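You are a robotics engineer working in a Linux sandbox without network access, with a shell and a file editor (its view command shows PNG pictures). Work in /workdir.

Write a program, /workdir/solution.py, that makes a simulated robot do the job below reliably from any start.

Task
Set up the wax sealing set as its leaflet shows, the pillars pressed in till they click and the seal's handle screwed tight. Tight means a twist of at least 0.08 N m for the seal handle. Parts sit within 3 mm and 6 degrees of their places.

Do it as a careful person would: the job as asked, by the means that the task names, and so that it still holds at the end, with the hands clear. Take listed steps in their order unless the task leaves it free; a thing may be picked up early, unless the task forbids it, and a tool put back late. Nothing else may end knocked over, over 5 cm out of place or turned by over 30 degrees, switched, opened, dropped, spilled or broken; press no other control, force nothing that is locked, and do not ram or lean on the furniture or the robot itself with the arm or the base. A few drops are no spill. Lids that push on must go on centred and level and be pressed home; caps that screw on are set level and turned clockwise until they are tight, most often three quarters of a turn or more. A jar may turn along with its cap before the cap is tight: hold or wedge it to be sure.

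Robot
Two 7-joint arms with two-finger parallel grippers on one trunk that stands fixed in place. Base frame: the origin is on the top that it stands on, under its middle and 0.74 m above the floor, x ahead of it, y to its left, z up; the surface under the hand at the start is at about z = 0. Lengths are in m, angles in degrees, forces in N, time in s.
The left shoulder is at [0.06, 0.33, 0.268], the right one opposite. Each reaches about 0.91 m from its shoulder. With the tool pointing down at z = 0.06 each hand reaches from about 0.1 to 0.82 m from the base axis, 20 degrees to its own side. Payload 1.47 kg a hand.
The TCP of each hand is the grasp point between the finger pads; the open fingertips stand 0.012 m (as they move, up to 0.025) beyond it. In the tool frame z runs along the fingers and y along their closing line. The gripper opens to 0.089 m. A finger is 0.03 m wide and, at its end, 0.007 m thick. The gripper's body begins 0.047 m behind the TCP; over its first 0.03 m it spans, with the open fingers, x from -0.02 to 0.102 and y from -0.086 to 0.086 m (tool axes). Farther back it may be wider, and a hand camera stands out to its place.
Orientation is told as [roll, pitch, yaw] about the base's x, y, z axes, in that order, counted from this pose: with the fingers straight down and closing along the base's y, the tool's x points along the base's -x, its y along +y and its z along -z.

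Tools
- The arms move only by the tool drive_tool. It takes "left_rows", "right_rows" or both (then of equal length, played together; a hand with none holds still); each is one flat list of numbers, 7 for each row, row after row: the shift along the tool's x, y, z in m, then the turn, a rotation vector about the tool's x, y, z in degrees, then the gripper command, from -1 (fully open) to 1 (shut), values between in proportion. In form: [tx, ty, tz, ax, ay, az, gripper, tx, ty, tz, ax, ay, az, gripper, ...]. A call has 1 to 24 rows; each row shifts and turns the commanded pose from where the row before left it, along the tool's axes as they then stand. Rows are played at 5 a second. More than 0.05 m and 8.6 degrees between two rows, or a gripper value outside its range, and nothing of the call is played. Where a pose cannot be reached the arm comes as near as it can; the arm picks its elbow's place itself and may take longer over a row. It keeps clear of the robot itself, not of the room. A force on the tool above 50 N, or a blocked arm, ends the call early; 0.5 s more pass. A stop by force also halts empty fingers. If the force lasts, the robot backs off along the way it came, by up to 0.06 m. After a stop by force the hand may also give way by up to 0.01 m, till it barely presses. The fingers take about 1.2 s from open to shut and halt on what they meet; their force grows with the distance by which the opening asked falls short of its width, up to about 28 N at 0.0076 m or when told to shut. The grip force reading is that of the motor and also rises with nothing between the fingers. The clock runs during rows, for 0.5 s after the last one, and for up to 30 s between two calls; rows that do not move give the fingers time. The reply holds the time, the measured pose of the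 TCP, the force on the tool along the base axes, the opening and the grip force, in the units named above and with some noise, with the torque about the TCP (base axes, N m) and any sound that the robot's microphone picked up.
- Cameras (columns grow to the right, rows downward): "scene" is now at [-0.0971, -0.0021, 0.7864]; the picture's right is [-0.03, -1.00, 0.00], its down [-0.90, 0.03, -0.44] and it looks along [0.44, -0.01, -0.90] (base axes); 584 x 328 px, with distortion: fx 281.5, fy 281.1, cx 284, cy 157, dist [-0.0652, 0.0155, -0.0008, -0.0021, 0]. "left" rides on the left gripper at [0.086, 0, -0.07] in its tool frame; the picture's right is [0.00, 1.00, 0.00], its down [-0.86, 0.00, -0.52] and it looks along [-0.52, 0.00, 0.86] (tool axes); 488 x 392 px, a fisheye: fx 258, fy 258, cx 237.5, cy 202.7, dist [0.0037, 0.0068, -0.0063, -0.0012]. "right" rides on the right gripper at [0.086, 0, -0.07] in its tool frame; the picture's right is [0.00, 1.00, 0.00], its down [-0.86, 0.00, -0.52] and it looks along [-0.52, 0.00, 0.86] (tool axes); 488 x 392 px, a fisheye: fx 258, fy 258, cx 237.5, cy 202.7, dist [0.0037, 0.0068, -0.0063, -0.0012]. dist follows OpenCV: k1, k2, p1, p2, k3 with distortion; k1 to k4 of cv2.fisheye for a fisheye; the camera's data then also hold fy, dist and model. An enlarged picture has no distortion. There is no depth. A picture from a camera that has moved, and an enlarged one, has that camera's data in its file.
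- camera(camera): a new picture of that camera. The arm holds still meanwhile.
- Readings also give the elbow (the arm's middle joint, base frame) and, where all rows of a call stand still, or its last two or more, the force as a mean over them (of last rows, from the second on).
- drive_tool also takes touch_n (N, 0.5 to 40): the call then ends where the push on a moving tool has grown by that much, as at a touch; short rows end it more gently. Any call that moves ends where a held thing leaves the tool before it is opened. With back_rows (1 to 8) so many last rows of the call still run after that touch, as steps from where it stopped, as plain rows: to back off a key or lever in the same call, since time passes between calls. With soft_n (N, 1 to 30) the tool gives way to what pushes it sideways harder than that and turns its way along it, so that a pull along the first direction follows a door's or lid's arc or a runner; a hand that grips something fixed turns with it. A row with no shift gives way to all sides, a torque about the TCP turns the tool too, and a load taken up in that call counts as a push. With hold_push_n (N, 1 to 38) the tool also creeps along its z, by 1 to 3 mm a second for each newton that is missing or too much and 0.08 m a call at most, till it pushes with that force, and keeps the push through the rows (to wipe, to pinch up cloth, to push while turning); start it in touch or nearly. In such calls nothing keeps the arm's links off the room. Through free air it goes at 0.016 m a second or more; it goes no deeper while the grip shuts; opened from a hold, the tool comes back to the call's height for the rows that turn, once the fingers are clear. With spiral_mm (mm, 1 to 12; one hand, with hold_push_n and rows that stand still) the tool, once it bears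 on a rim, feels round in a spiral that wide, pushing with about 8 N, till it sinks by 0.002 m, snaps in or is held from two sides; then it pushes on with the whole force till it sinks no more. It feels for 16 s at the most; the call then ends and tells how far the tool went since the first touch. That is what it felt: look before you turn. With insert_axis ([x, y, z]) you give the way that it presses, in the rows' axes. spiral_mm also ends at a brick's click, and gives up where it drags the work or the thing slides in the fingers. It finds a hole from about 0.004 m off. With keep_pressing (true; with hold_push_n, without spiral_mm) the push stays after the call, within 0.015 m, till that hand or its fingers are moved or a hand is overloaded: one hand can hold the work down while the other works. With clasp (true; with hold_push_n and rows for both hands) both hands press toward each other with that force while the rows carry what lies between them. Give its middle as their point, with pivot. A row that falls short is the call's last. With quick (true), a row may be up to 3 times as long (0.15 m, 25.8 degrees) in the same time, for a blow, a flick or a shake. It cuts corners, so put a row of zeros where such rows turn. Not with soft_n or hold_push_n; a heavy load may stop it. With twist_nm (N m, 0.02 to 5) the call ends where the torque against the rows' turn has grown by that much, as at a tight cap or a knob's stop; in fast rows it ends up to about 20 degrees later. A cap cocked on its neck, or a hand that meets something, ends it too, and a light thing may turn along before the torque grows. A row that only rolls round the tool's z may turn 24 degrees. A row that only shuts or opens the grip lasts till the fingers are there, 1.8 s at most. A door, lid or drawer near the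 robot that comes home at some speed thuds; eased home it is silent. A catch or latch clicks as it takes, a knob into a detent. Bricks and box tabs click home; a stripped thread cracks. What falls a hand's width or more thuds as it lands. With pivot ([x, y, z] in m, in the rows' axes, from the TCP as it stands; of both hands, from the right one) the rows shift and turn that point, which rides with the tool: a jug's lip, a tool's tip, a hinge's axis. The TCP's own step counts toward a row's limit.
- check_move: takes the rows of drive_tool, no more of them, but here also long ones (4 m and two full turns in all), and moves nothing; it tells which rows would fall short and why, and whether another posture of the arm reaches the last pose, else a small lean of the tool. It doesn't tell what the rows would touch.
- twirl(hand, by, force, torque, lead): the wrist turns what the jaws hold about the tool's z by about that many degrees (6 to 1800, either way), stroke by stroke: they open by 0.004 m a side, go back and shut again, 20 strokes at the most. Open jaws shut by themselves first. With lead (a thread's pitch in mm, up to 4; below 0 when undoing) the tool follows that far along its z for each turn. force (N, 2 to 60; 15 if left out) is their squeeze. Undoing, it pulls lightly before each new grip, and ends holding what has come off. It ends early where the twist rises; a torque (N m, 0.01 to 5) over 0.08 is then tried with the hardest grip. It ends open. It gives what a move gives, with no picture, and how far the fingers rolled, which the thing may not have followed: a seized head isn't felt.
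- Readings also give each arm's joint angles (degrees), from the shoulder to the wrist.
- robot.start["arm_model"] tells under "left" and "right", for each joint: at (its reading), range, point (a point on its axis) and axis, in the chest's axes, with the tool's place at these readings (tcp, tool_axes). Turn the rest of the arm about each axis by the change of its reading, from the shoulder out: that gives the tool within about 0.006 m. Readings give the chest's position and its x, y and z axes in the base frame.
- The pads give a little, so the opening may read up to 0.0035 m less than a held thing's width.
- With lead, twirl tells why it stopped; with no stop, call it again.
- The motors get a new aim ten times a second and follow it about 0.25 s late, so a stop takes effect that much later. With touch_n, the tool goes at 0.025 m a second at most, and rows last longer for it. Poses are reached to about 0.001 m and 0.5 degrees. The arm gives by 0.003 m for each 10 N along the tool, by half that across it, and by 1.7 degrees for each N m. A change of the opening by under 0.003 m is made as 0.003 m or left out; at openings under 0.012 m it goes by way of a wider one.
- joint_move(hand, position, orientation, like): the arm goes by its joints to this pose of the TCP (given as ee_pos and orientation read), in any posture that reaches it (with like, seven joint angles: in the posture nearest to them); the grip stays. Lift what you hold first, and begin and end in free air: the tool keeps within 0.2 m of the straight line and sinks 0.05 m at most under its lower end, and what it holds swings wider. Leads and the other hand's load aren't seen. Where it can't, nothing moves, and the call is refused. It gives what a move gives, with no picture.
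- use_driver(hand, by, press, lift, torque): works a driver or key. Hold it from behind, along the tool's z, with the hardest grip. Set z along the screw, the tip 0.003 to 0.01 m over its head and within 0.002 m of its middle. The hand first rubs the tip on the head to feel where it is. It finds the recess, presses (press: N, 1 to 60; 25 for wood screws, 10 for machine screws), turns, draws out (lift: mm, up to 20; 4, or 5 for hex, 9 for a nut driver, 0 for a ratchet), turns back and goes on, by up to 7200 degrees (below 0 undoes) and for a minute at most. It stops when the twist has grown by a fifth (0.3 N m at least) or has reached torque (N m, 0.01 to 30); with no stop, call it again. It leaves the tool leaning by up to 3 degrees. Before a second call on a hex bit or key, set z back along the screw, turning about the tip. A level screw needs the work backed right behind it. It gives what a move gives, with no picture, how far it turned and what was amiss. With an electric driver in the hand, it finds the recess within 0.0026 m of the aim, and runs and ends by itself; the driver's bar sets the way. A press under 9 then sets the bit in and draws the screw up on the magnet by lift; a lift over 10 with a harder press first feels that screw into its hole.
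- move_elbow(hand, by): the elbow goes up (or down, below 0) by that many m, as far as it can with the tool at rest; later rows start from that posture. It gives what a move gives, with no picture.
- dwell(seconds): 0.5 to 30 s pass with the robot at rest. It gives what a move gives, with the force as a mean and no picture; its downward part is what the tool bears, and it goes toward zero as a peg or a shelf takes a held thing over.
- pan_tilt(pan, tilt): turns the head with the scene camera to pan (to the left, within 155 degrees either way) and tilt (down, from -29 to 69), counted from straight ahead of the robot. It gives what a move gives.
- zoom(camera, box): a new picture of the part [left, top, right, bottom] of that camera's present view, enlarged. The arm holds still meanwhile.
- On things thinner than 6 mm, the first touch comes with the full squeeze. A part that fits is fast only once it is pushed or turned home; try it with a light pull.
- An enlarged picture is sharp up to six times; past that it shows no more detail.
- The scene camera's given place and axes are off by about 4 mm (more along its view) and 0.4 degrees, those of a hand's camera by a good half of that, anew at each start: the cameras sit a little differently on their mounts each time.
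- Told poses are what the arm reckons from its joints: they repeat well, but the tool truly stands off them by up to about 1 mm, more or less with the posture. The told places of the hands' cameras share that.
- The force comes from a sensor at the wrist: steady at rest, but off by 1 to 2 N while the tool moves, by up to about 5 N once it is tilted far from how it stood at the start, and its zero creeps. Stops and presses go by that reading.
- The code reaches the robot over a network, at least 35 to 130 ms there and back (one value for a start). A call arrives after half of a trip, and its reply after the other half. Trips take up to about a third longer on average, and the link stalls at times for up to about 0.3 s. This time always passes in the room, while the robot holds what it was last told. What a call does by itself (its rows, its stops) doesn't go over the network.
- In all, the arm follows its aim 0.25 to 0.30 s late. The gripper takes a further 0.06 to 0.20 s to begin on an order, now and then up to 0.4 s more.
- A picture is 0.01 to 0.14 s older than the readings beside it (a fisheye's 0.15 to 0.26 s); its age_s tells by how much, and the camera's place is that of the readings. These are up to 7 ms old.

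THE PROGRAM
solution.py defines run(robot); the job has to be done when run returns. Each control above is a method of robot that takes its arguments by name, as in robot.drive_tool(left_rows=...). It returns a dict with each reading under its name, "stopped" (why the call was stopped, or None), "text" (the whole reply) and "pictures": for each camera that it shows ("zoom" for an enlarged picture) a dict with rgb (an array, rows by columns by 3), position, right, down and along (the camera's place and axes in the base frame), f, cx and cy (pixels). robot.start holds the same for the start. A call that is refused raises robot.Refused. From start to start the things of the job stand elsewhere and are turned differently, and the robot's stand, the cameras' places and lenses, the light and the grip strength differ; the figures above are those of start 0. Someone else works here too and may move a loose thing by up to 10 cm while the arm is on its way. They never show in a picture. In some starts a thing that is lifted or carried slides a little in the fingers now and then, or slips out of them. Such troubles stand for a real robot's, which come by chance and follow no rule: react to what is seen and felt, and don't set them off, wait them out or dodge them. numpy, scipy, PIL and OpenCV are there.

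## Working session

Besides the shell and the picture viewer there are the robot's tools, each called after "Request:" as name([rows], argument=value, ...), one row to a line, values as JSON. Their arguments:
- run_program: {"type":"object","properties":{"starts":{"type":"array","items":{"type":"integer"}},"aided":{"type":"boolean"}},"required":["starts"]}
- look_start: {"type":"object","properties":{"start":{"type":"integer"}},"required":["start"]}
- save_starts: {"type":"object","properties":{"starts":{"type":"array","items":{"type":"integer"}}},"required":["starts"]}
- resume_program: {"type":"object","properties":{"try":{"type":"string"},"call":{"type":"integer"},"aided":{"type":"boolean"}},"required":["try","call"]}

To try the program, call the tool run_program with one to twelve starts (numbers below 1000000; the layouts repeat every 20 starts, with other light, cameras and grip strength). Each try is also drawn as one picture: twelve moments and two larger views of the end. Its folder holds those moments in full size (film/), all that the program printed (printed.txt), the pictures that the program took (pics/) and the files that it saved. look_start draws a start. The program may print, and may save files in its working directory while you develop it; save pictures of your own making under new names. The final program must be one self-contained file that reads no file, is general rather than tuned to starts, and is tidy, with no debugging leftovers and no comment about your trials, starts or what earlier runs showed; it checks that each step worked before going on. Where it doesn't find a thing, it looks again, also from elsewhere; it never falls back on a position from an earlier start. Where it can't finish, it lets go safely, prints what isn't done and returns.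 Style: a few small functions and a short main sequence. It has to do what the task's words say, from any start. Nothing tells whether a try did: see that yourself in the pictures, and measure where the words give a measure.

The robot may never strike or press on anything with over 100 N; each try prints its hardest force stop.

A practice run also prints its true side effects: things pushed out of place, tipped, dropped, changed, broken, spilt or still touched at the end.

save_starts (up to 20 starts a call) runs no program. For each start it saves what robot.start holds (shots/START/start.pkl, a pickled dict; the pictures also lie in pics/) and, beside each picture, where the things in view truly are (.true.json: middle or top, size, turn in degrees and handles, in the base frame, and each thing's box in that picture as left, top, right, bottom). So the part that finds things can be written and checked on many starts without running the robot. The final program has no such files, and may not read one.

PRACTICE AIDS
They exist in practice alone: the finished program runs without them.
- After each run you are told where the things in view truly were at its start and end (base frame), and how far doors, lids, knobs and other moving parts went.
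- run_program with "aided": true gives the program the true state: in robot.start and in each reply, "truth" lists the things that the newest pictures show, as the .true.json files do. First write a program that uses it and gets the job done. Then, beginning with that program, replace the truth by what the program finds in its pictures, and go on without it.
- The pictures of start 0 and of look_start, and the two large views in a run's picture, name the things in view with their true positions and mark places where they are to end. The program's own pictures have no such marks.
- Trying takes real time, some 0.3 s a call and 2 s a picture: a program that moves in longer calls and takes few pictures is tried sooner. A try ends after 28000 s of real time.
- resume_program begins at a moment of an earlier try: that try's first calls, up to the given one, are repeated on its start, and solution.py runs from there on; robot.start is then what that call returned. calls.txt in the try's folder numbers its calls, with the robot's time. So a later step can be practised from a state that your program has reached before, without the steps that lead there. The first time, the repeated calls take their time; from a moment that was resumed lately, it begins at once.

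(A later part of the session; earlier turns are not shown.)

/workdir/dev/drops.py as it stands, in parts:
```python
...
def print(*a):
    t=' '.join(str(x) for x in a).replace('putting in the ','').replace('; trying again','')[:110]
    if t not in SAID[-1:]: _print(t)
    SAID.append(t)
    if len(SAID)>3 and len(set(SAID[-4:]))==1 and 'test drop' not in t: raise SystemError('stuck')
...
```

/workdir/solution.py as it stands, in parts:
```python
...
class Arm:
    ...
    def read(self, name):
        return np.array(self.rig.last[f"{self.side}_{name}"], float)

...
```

Request:
run_program(starts=[100,102,104,105,106,107,108,109,110,121])

```text
start 100: the program ran to its end; ended at 1155 s after 584 calls; force stops 0; side effects: none; picture: runs/065_start100/film.png
truly, at the start (base frame, m): slate foot middle [0.27, 0.006, 0.018], turned -92.0 degrees; tea light middle [0.174, -0.065, 0.016], turned 78.0 degrees; stove plate middle [0.257, 0.241, 0.02], turned -92.0 degrees; melting spoon middle [0.394, -0.027, 0.015], turned 100.0 degrees; seal die middle [0.198, -0.214, 0.02], turned -129.0 degrees; brass pillar middle [0.357, 0.274, 0.046], turned -92.0 degrees; brass pillar middle [0.356, 0.229, 0.046], turned -92.0 degrees; brass pillar middle [0.355, 0.184, 0.046], turned -92.0 degrees; brass pillar middle [0.354, 0.139, 0.046], turned -92.0 degrees; seal handle middle [0.212, -0.288, 0.019], turned 165.0 degrees; sealing leaflet middle [0.558, 0.049, 0.133], turned -89.0 degrees; sealing project board middle [0.29, 0.006, 0.012], turned -92.0 degrees; painting cloth middle [0.311, 0.507, 0.02], its own corners [[0.293, 0.504, 0.001], [0.252, 0.426, 0.007], [0.356, 0.477, 0.001], [0.405, 0.613, 0.018]], 29% lying open
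truly, at the end (base frame, m): slate foot middle [0.27, 0.006, 0.018], turned -92.0 degrees; tea light middle [0.272, 0.04, 0.031], turned 168.0 degrees; stove plate middle [0.271, 0.04, 0.08], turned -92.0 degrees; melting spoon middle [0.272, 0.08, 0.083], turned 89.0 degrees; seal die middle [0.269, -0.052, 0.036], turned 89.0 degrees; brass pillar middle [0.289, 0.008, 0.052], turned -78.0 degrees; brass pillar middle [0.253, 0.073, 0.052], turned -174.0 degrees; brass pillar middle [0.251, 0.009, 0.052], turned -94.0 degrees; brass pillar middle [0.291, 0.072, 0.052], turned -8.0 degrees; seal handle middle [0.269, -0.052, 0.071], turned 175.0 degrees; painting cloth middle [0.311, 0.507, 0.02], its own corners [[0.293, 0.504, 0.001], [0.252, 0.426, 0.007], [0.356, 0.477, 0.001], [0.405, 0.613, 0.018]], 29% lying open
The set stands as its leaflet shows.

start 102: the program ran to its end; ended at 1203 s after 610 calls; force stops 0; side effects: none; picture: runs/065_start102/film.png
truly, at the start (base frame, m): slate foot middle [0.303, 0.017, 0.018], turned 141.0 degrees; tea light middle [0.162, -0.035, 0.013], turned -47.0 degrees; stove plate middle [0.254, 0.26, 0.02], turned -90.0 degrees; melting spoon middle [0.338, -0.187, 0.015], turned -46.0 degrees; seal die middle [0.312, -0.301, 0.015], turned -153.0 degrees; brass pillar middle [0.354, 0.296, 0.046], turned -90.0 degrees; brass pillar middle [0.354, 0.251, 0.046], turned -90.0 degrees; brass pillar middle [0.354, 0.206, 0.046], turned -90.0 degrees; brass pillar middle [0.354, 0.161, 0.046], turned -90.0 degrees; seal handle middle [0.219, -0.201, 0.019], turned -29.0 degrees; sealing leaflet middle [0.534, 0.008, 0.133], turned -92.0 degrees; sealing project board middle [0.294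, 0.026, 0.012], turned -90.0 degrees; painting cloth middle [0.311, 0.507, 0.02], its own corners [[0.293, 0.504, 0.001], [0.252, 0.426, 0.007], [0.356, 0.477, 0.001], [0.405, 0.613, 0.018]], 29% lying open
truly, at the end (base frame, m): slate foot middle [0.303, 0.017, 0.018], turned 141.0 degrees; tea light middle [0.329, -0.005, 0.031], turned -159.0 degrees; stove plate middle [0.329, -0.004, 0.08], turned 141.0 degrees; melting spoon middle [0.359, -0.03, 0.083], turned -39.0 degrees; seal die middle [0.258, 0.054, 0.036], turned -130.0 degrees; brass pillar middle [0.293, 0.001, 0.052], turned -87.0 degrees; brass pillar middle [0.317, 0.031, 0.052], turned -78.0 degrees; brass pillar middle [0.342, -0.039, 0.052], turned -85.0 degrees; brass pillar middle [0.366, -0.01, 0.052], turned -77.0 degrees; seal handle middle [0.258, 0.054, 0.071], turned -28.0 degrees; painting cloth middle [0.311, 0.507, 0.02], its own corners [[0.293, 0.504, 0.001], [0.252, 0.426, 0.007], [0.356, 0.477, 0.001], [0.405, 0.613, 0.018]], 29% lying open
The set stands as its leaflet shows.

start 104: the program ran to its end; ended at 1265 s after 643 calls; force stops 0; side effects: none; picture: runs/065_start104/film.png
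truly, at the start (base frame, m): slate foot middle [0.288, 0.031, 0.018], turned -77.0 degrees; tea light middle [0.398, 0.253, 0.016], turned -165.0 degrees; stove plate middle [0.254, 0.26, 0.02], turned -90.0 degrees; melting spoon middle [0.392, -0.172, 0.015], turned 95.0 degrees; seal die middle [0.219, -0.227, 0.02], turned 114.0 degrees; brass pillar middle [0.354, 0.296, 0.046], turned -90.0 degrees; brass pillar middle [0.354, 0.251, 0.046], turned -90.0 degrees; brass pillar middle [0.354, 0.206, 0.046], turned -90.0 degrees; brass pillar middle [0.354, 0.161, 0.046], turned -90.0 degrees; seal handle middle [0.166, -0.06, 0.015], turned -120.0 degrees; sealing leaflet middle [0.539, -0.058, 0.133], turned -93.0 degrees; painting cloth middle [0.311, 0.507, 0.02], its own corners [[0.293, 0.504, 0.001], [0.252, 0.426, 0.007], [0.356, 0.477, 0.001], [0.406, 0.613, 0.018]], 29% lying open; sealing project board middle [0.294, 0.026, 0.012], turned -90.0 degrees; address label middle [0.287, 0.732, 0.075], turned -90.0 degrees
truly, at the end (base frame, m): slate foot middle [0.288, 0.031, 0.018], turned -77.0 degrees; tea light middle [0.28, 0.064, 0.031], turned -11.0 degrees; stove plate middle [0.281, 0.064, 0.08], turned 104.0 degrees; melting spoon middle [0.271, 0.103, 0.083], turned 103.0 degrees; seal die middle [0.301, -0.025, 0.036], turned 14.0 degrees; brass pillar middle [0.269, 0.029, 0.052], turned -98.0 degrees; brass pillar middle [0.306, 0.037, 0.052], turned -90.0 degrees; brass pillar middle [0.254, 0.091, 0.052], turned -96.0 degrees; brass pillar middle [0.291, 0.1, 0.052], turned -177.0 degrees; seal handle middle [0.301, -0.025, 0.071], turned 161.0 degrees; painting cloth middle [0.311, 0.507, 0.02], its own corners [[0.293, 0.504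, 0.001], [0.252, 0.426, 0.007], [0.356, 0.477, 0.001], [0.406, 0.613, 0.018]], 29% lying open
putting in the die: the die is no longer where it was; trying again
The set stands as its leaflet shows.

start 105: the program ran to its end; ended at 1114 s after 581 calls; force stops 0; side effects: none; picture: runs/065_start105/film.png
truly, at the start (base frame, m): slate foot middle [0.288, 0.094, 0.018], turned -9.0 degrees; tea light middle [0.234, 0.197, 0.016], turned -85.0 degrees; stove plate middle [0.254, 0.31, 0.02], turned -90.0 degrees; melting spoon middle [0.374, -0.134, 0.015], turned 170.0 degrees; seal die middle [0.204, -0.096, 0.02], turned -9.0 degrees; brass pillar middle [0.354, 0.346, 0.046], turned -90.0 degrees; brass pillar middle [0.354, 0.301, 0.046], turned -90.0 degrees; brass pillar middle [0.354, 0.256, 0.046], turned -90.0 degrees; brass pillar middle [0.354, 0.211, 0.046], turned -90.0 degrees; seal handle middle [0.18, -0.041, 0.019], turned -89.0 degrees; sealing leaflet middle [0.548, 0.063, 0.133], turned -90.0 degrees; sealing project board middle [0.294, 0.076, 0.012], turned -90.0 degrees; painting cloth middle [0.311, 0.557, 0.02], its own corners [[0.293, 0.554, 0.001], [0.252, 0.476, 0.007], [0.356, 0.527, 0.001], [0.405, 0.663, 0.018]], 29% lying open
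truly, at the end (base frame, m): slate foot middle [0.288, 0.094, 0.018], turned -9.0 degrees; tea light middle [0.255, 0.099, 0.031], turned -164.0 degrees; stove plate middle [0.254, 0.099, 0.08], turned 171.0 degrees; melting spoon middle [0.214, 0.106, 0.083], turned 170.0 degrees; seal die middle [0.346, 0.085, 0.036], turned 81.0 degrees; brass pillar middle [0.289, 0.113, 0.052], turned 35.0 degrees; brass pillar middle [0.283, 0.076, 0.052], turned -1.0 degrees; brass pillar middle [0.226, 0.123, 0.052], turned -175.0 degrees; brass pillar middle [0.22, 0.086, 0.052], turned -80.0 degrees; seal handle middle [0.346, 0.085, 0.071], turned -9.0 degrees; painting cloth middle [0.311, 0.557, 0.02], its own corners [[0.293, 0.554, 0.001], [0.252, 0.476, 0.007], [0.356, 0.527, 0.001], [0.405, 0.663, 0.018]], 29% lying open
The set stands as its leaflet shows.

start 106: the program ran to its end; ended at 1241 s after 632 calls; force stops 0; side effects: none; picture: runs/065_start106/film.png
truly, at the start (base frame, m): slate foot middle [0.272, -0.008, 0.018], turned 90.0 degrees; tea light middle [0.244, 0.158, 0.016], turned -90.0 degrees; stove plate middle [0.243, 0.252, 0.02], turned -90.0 degrees; melting spoon middle [0.352, -0.182, 0.026], turned -161.0 degrees; seal die middle [0.33, -0.286, 0.02], turned 57.0 degrees; brass pillar middle [0.343, 0.289, 0.046], turned -90.0 degrees; brass pillar middle [0.343, 0.244, 0.046], turned -90.0 degrees; brass pillar middle [0.343, 0.199, 0.046], turned -90.0 degrees; brass pillar middle [0.344, 0.154, 0.046], turned -90.0 degrees; seal handle middle [0.2, -0.207, 0.019], turned 177.0 degrees; sealing leaflet middle [0.548, -0.042, 0.133], turned -94.0 degrees; painting cloth middle [0.311, 0.507,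 0.02], its own corners [[0.293, 0.504, 0.001], [0.252, 0.426, 0.007], [0.356, 0.477, 0.001], [0.405, 0.613, 0.018]], 29% lying open; sealing project board middle [0.284, 0.018, 0.012], turned -90.0 degrees
truly, at the end (base frame, m): slate foot middle [0.274, -0.01, 0.018], turned 88.0 degrees; tea light middle [0.273, -0.044, 0.031], turned -175.0 degrees; stove plate middle [0.272, -0.045, 0.08], turned 88.0 degrees; melting spoon middle [0.272, -0.085, 0.083], turned -91.0 degrees; seal die middle [0.275, 0.048, 0.036], turned -90.0 degrees; brass pillar middle [0.254, -0.012, 0.052], turned -89.0 degrees; brass pillar middle [0.292, -0.013, 0.052], turned -86.0 degrees; brass pillar middle [0.253, -0.076, 0.052], turned -92.0 degrees; brass pillar middle [0.291, -0.077, 0.052], turned 87.0 degrees; seal handle middle [0.275, 0.048, 0.071], turned -94.0 degrees; painting cloth middle [0.311, 0.507, 0.02], its own corners [[0.293, 0.504, 0.001], [0.252, 0.426, 0.007], [0.356, 0.477, 0.001], [0.405, 0.613, 0.018]], 29% lying open
The set stands as its leaflet shows.

start 107: the program ran to its end; ended at 1107 s after 560 calls; force stops 0; side effects: none; picture: runs/065_start107/film.png
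truly, at the start (base frame, m): slate foot middle [0.359, -0.031, 0.018], turned 76.0 degrees; tea light middle [0.35, 0.285, 0.014], turned -93.0 degrees; stove plate middle [0.25, 0.201, 0.02], turned -89.0 degrees; melting spoon middle [0.359, -0.231, 0.023], turned -89.0 degrees; seal die middle [0.205, -0.322, 0.02], turned -153.0 degrees; brass pillar middle [0.349, 0.239, 0.046], turned -89.0 degrees; brass pillar middle [0.35, 0.194, 0.046], turned -89.0 degrees; brass pillar middle [0.351, 0.149, 0.046], turned -89.0 degrees; brass pillar middle [0.352, 0.104, 0.046], turned -89.0 degrees; seal handle middle [0.317, -0.345, 0.017], turned -47.0 degrees; sealing leaflet middle [0.537, 0.021, 0.133], turned -91.0 degrees; sealing project board middle [0.295, -0.032, 0.012], turned -89.0 degrees; painting cloth middle [0.311, 0.457, 0.02], its own corners [[0.293, 0.454, 0.001], [0.252, 0.376, 0.007], [0.356, 0.427, 0.001], [0.405, 0.563, 0.018]], 29% lying open
truly, at the end (base frame, m): slate foot middle [0.359, -0.031, 0.018], turned 76.0 degrees; tea light middle [0.351, -0.064, 0.031], turned -5.0 degrees; stove plate middle [0.35, -0.063, 0.08], turned -104.0 degrees; melting spoon middle [0.341, -0.101, 0.083], turned -104.0 degrees; seal die middle [0.373, 0.026, 0.036], turned 166.0 degrees; brass pillar middle [0.377, -0.037, 0.052], turned -90.0 degrees; brass pillar middle [0.325, -0.09, 0.052], turned -6.0 degrees; brass pillar middle [0.361, -0.099, 0.052], turned -87.0 degrees; brass pillar middle [0.34, -0.028, 0.052], turned -9.0 degrees; seal handle middle [0.373, 0.026, 0.071], turned 3.0 degrees; painting cloth middle [0.311, 0.457, 0.02], its own corners [[0.293, 0.454, 0.001], [0.252, 0.376, 0.007], [0.356, 0.427, 0.001], [0.405,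 0.563, 0.018]], 29% lying open
The set stands as its leaflet shows.

start 108: the program ran to its end; ended at 1077 s after 546 calls; force stops 0; side effects: none; picture: runs/065_start108/film.png
truly, at the start (base frame, m): slate foot middle [0.324, -0.024, 0.018], turned -90.0 degrees; tea light middle [0.312, 0.298, 0.013], turned -151.0 degrees; stove plate middle [0.304, 0.21, 0.02], turned -90.0 degrees; melting spoon middle [0.404, -0.224, 0.023], turned -90.0 degrees; seal die middle [0.211, -0.11, 0.016], turned -119.0 degrees; brass pillar middle [0.404, 0.246, 0.046], turned -90.0 degrees; brass pillar middle [0.404, 0.201, 0.046], turned -90.0 degrees; brass pillar middle [0.404, 0.156, 0.046], turned -90.0 degrees; brass pillar middle [0.404, 0.111, 0.046], turned -90.0 degrees; seal handle middle [0.289, -0.412, 0.011], turned -124.0 degrees; sealing leaflet middle [0.591, -0.049, 0.133], turned -90.0 degrees; sealing project board middle [0.344, -0.024, 0.012], turned -90.0 degrees; painting cloth middle [0.361, 0.457, 0.02], its own corners [[0.343, 0.454, 0.001], [0.302, 0.376, 0.007], [0.406, 0.427, 0.001], [0.455, 0.563, 0.018]], 29% lying open
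truly, at the end (base frame, m): slate foot middle [0.324, -0.024, 0.018], turned -90.0 degrees; tea light middle [0.325, 0.01, 0.031], turned -57.0 degrees; stove plate middle [0.324, 0.01, 0.08], turned -90.0 degrees; melting spoon middle [0.325, 0.05, 0.083], turned 90.0 degrees; seal die middle [0.324, -0.082, 0.036], turned 1.0 degrees; brass pillar middle [0.305, -0.022, 0.052], turned -85.0 degrees; brass pillar middle [0.343, 0.042, 0.052], turned -96.0 degrees; brass pillar middle [0.305, 0.042, 0.052], turned -92.0 degrees; brass pillar middle [0.343, -0.022, 0.052], turned 95.0 degrees; seal handle middle [0.324, -0.082, 0.071], turned -136.0 degrees; painting cloth middle [0.361, 0.457, 0.02], its own corners [[0.343, 0.454, 0.001], [0.302, 0.376, 0.007], [0.406, 0.427, 0.001], [0.455, 0.563, 0.018]], 29% lying open
The set stands as its leaflet shows.

start 109: the program ran to its end; ended at 1247 s after 642 calls; force stops 0; side effects: none; picture: runs/065_start109/film.png
truly, at the start (base frame, m): slate foot middle [0.297, -0.146, 0.018], turned 67.0 degrees; tea light middle [0.108, -0.172, 0.012], turned 127.0 degrees; stove plate middle [0.204, 0.11, 0.02], turned -90.0 degrees; melting spoon middle [0.372, -0.319, 0.009], turned -93.0 degrees; seal die middle [0.202, -0.318, 0.02], turned 99.0 degrees; brass pillar middle [0.304, 0.146, 0.046], turned -90.0 degrees; brass pillar middle [0.304, 0.101, 0.046], turned -90.0 degrees; brass pillar middle [0.304, 0.056, 0.046], turned -90.0 degrees; brass pillar middle [0.304, 0.011, 0.046], turned -90.0 degrees; seal handle middle [0.236, -0.476, 0.011], turned 141.0 degrees; sealing leaflet middle [0.519, -0.09, 0.133], turned -91.0 degrees; sealing project board middle [0.244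, -0.124, 0.012], turned -90.0 degrees; painting cloth middle [0.261, 0.357, 0.02], its own corners [[0.243, 0.354, 0.001], [0.202, 0.276, 0.007], [0.306, 0.327, 0.001], [0.356, 0.463, 0.018]], 29% lying open
truly, at the end (base frame, m): slate foot middle [0.297, -0.146, 0.018], turned 67.0 degrees; tea light middle [0.284, -0.177, 0.031], turned 40.0 degrees; stove plate middle [0.284, -0.177, 0.08], turned -113.0 degrees; melting spoon middle [0.268, -0.215, 0.083], turned -113.0 degrees; seal die middle [0.32, -0.093, 0.036], turned 157.0 degrees; brass pillar middle [0.254, -0.199, 0.052], turned -88.0 degrees; brass pillar middle [0.279, -0.14, 0.052], turned -85.0 degrees; brass pillar middle [0.288, -0.214, 0.052], turned -88.0 degrees; brass pillar middle [0.314, -0.155, 0.052], turned -90.0 degrees; seal handle middle [0.32, -0.093, 0.071], turned 117.0 degrees; painting cloth middle [0.261, 0.357, 0.02], its own corners [[0.243, 0.354, 0.001], [0.202, 0.276, 0.007], [0.306, 0.327, 0.001], [0.356, 0.463, 0.018]], 29% lying open; address label middle [0.237, 0.582, 0.075], turned -90.0 degrees; label feeder middle [0.275, 0.582, 0.038], turned -90.0 degrees; sealing leaflet middle [0.519, -0.09, 0.133], turned -91.0 degrees
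The set stands as its leaflet shows.

start 110: the program ran to its end; ended at 1058 s after 553 calls; force stops 0; side effects: none; picture: runs/065_start110/film.png
truly, at the start (base frame, m): slate foot middle [0.326, -0.04, 0.018], turned -88.0 degrees; tea light middle [0.404, 0.286, 0.013], turned -140.0 degrees; stove plate middle [0.3, 0.193, 0.02], turned -88.0 degrees; melting spoon middle [0.453, 0.015, 0.015], turned 81.0 degrees; seal die middle [0.254, -0.187, 0.02], turned -113.0 degrees; brass pillar middle [0.399, 0.232, 0.046], turned -88.0 degrees; brass pillar middle [0.4, 0.187, 0.046], turned -88.0 degrees; brass pillar middle [0.401, 0.142, 0.046], turned -88.0 degrees; brass pillar middle [0.402, 0.097, 0.046], turned -88.0 degrees; seal handle middle [0.304, -0.214, 0.019], turned -147.0 degrees; sealing project board middle [0.346, -0.039, 0.012], turned -88.0 degrees; sealing leaflet middle [0.609, 0.023, 0.133], turned -87.0 degrees; painting cloth middle [0.361, 0.457, 0.02], its own corners [[0.343, 0.454, 0.001], [0.302, 0.376, 0.007], [0.406, 0.427, 0.001], [0.455, 0.563, 0.018]], 29% lying open
truly, at the end (base frame, m): slate foot middle [0.326, -0.04, 0.018], turned -89.0 degrees; tea light middle [0.325, -0.006, 0.031], turned -48.0 degrees; stove plate middle [0.325, -0.006, 0.08], turned 91.0 degrees; melting spoon middle [0.323, 0.035, 0.083], turned 91.0 degrees; seal die middle [0.328, -0.098, 0.036], turned -178.0 degrees; brass pillar middle [0.343, 0.027, 0.052], turned 40.0 degrees; brass pillar middle [0.305, 0.026, 0.052], turned -86.0 degrees; brass pillar middle [0.307, -0.038, 0.052], turned 89.0 degrees; brass pillar middle [0.345, -0.037, 0.052], turned -81.0 degrees; seal handle middle [0.328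, -0.098, 0.071], turned 25.0 degrees; painting cloth middle [0.361, 0.457, 0.02], its own corners [[0.343, 0.454, 0.001], [0.302, 0.376, 0.007], [0.406, 0.427, 0.001], [0.455, 0.563, 0.018]], 29% lying open
The set stands as its leaflet shows.

start 121: the program ran to its end; ended at 1546 s after 775 calls; force stops 0; side effects: none; picture: runs/065_start121/film.png
truly, at the start (base frame, m): slate foot middle [0.312, -0.04, 0.018], turned 83.0 degrees; tea light middle [0.207, -0.002, 0.016], turned -116.0 degrees; stove plate middle [0.206, 0.187, 0.02], turned -89.0 degrees; melting spoon middle [0.312, -0.246, 0.023], turned -89.0 degrees; seal die middle [0.164, -0.288, 0.02], turned -121.0 degrees; brass pillar middle [0.305, 0.224, 0.046], turned -89.0 degrees; brass pillar middle [0.306, 0.179, 0.046], turned -89.0 degrees; brass pillar middle [0.306, 0.134, 0.046], turned -89.0 degrees; brass pillar middle [0.307, 0.089, 0.046], turned -89.0 degrees; seal handle middle [0.271, -0.364, 0.015], turned -32.0 degrees; sealing leaflet middle [0.513, 0.015, 0.133], turned -88.0 degrees; sealing project board middle [0.249, -0.047, 0.012], turned -89.0 degrees; painting cloth middle [0.261, 0.457, 0.02], its own corners [[0.243, 0.454, 0.001], [0.202, 0.376, 0.007], [0.306, 0.427, 0.001], [0.356, 0.563, 0.018]], 29% lying open
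truly, at the end (base frame, m): slate foot middle [0.312, -0.04, 0.018], turned 83.0 degrees; tea light middle [0.307, -0.073, 0.031], turned -19.0 degrees; stove plate middle [0.308, -0.074, 0.08], turned -97.0 degrees; melting spoon middle [0.302, -0.113, 0.083], turned -97.0 degrees; seal die middle [0.319, 0.018, 0.036], turned 175.0 degrees; brass pillar middle [0.323, -0.108, 0.052], turned -81.0 degrees; brass pillar middle [0.285, -0.103, 0.052], turned -48.0 degrees; brass pillar middle [0.331, -0.044, 0.052], turned -152.0 degrees; brass pillar middle [0.293, -0.039, 0.052], turned -89.0 degrees; seal handle middle [0.319, 0.018, 0.071], turned 130.0 degrees; painting cloth middle [0.261, 0.457, 0.02], its own corners [[0.243, 0.454, 0.001], [0.202, 0.376, 0.007], [0.306, 0.427, 0.001], [0.356, 0.563, 0.018]], 29% lying open
putting in the pillar 2: the left hand was stopped: stopped in row 4 (left hand): the held thing left the tool; the commanded pose is now the measured one; trying again
putting in the pillar 2: pillar 2 does not click with this end down; trying again
The set stands as its leaflet shows.
```

```bash
cd /workdir; cmp solution.py runs/065_start121/solution.py && echo "solution.py is the tested file"; grep -n -i -E "note\(|say\(|checkpoint|pickle|open\(|truth|trial|start [0-9]" solution.py; python3 - <<'P'
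import numpy as np
E={100:((270,6,-92),(272,40),(271,40,-92),(272,80,89),(269,-52,89),[(289,8),(253,73),(251,9),(291,72)]),
102:((303,17,141),(329,-5),(329,-4,141),(359,-30,-39),(258,54,-130),[(293,1),(317,31),(342,-39),(366,-10)]),
104:((288,31,-77),(280,64),(281,64,104),(271,103,103),(301,-25,14),[(269,29),(306,37),(254,91),(291,100)]),
105:((288,94,-9),(255,99),(254,99,171),(214,106,170),(346,85,81),[(289,113),(283,76),(226,123),(220,86)]),
106:((274,-10,88),(273,-44),(272,-45,88),(272,-85,-91),(275,48,-90),[(254,-12),(292,-13),(253,-76),(291,-77)]),
107:((359,-31,76),(351,-64),(350,-63,-104),(341,-101,-104),(373,26,166),[(377,-37),(325,-90),(361,-99),(340,-28)]),
108:((324,-24,-90),(325,10),(324,10,-90),(325,50,90),(324,-82,1),[(305,-22),(343,42),(305,42),(343,-22)]),
109:((297,-146,67),(284,-177),(284,-177,-113),(268,-215,-113),(320,-93,157),[(254,-199),(279,-140),(288,-214),(314,-155)]),
110:((326,-40,-89),(325,-6),(325,-6,91),(323,35,91),(328,-98,-178),[(343,27),(305,26),(307,-38),(345,-37)]),
121:((312,-40,83),(307,-73),(308,-74,-97),(302,-113,-97),(319,18,175),[(323,-108),(285,-103),(331,-44),(293,-39)])}
for s,(f,t,p,sp,d,ps) in E.items():
    a=np.radians(f[2]); R=np.array([[np.cos(a),np.sin(a)],[-np.sin(a),np.cos(a)]]); L=lambda q:R@(np.array(q[:2])-f[:2])
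    e=[np.linalg.norm(L(q)-w) for q,w in ((t,(-34,0)),(p,(-34,0)),(sp,(-73.5,0)),(d,(58,0)))]
    e.append(max(min(np.linalg.norm(L(q)-(-34+x,y)) for x in(-32,32) for y in(-19,19)) for q in ps))
    m=lambda v,k:abs((v+k/2)%k-k/2)
    print(s,'mm',np.round(e,1),'deg',m(p[2]-f[2],180),m(sp[2]-f[2]-180,360),m(d[2]-f[2],90))
P
```

```text
solution.py is the tested file
100 mm [0.8 0.2 0.8 1.  0.8] deg 0.0 1.0 1.0
102 mm [0.7 0.6 1.3 0.5 0.7] deg 0.0 0.0 1.0
104 mm [0.4 0.7 0.6 0.5 0.8] deg 1.0 0.0 1.0
105 mm [0.7 0.5 1.5 0.7 0.5] deg 0.0 1.0 0.0
106 mm [0.2 1.3 1.6 1.  1.2] deg 0.0 1.0 2.0
107 mm [0.2 1.3 1.3 0.7 0.8] deg 0.0 0.0 0.0
108 mm [1.  0.  1.1 0.  0. ] deg 0.0 0.0 1.0
109 mm [0.4 0.4 1.4 0.5 0.7] deg 0.0 0.0 0.0
110 mm [0.4 0.4 2.3 1.  1.1] deg 0.0 0.0 1.0
121 mm [1.1 0.3 1.  0.4 0.7] deg 0.0 0.0 2.0
```

View /workdir/runs/065_start121/film.png

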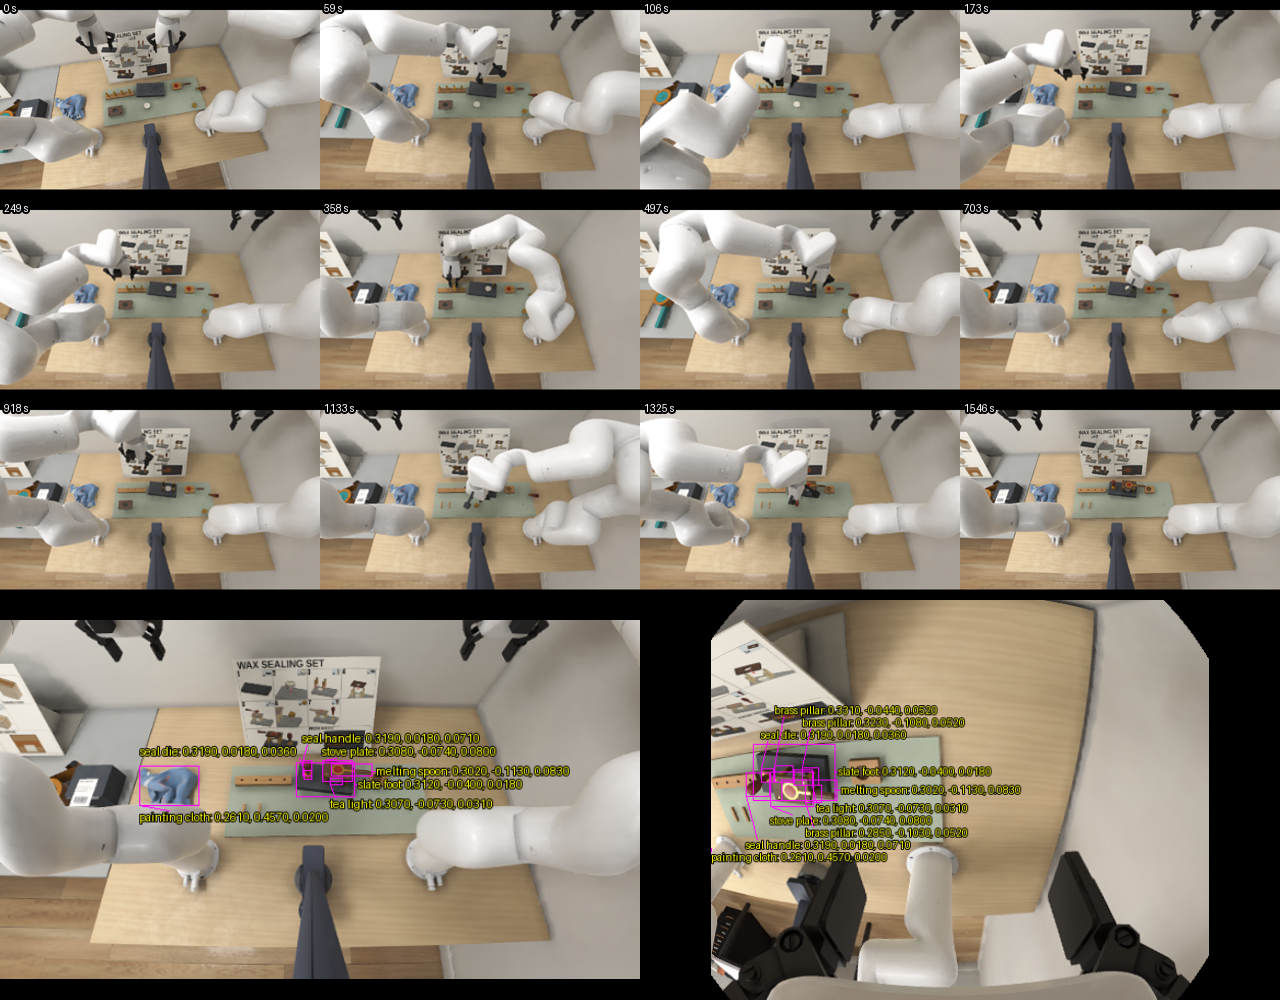

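```bash
cd /workdir && cmp solution.py runs/065_start121/solution.py && echo identical && python3 -c "import ast;ast.parse(open('solution.py').read());print('parses')" && wc -l solution.py && grep -nE "truth|open\(|pickle|imwrite|\.save\(|np\.load|TODO|debug" solution.py; ls runs | tail -12; for d in runs/065_*; do echo "== $d"; cmp solution.py $d/solution.py; tail -n 12 $d/printed.txt; done
```

```text
identical
parses
1487 solution.py
062_start101
064_start103
065_start100
065_start102
065_start104
065_start105
065_start106
065_start107
065_start108
065_start109
065_start110
065_start121
== runs/065_start100
The set stands as its leaflet shows.
== runs/065_start102
The set stands as its leaflet shows.
== runs/065_start104
putting in the die: the die is no longer where it was; trying again
The set stands as its leaflet shows.
== runs/065_start105
The set stands as its leaflet shows.
== runs/065_start106
The set stands as its leaflet shows.
== runs/065_start107
The set stands as its leaflet shows.
== runs/065_start108
The set stands as its leaflet shows.
== runs/065_start109
The set stands as its leaflet shows.
== runs/065_start110
The set stands as its leaflet shows.
== runs/065_start121
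putting in the pillar 2: the left hand was stopped: stopped in row 4 (left hand): the held thing left the tool; the commanded pose is now the measured one; trying again
putting in the pillar 2: pillar 2 does not click with this end down; trying again
The set stands as its leaflet shows.
```

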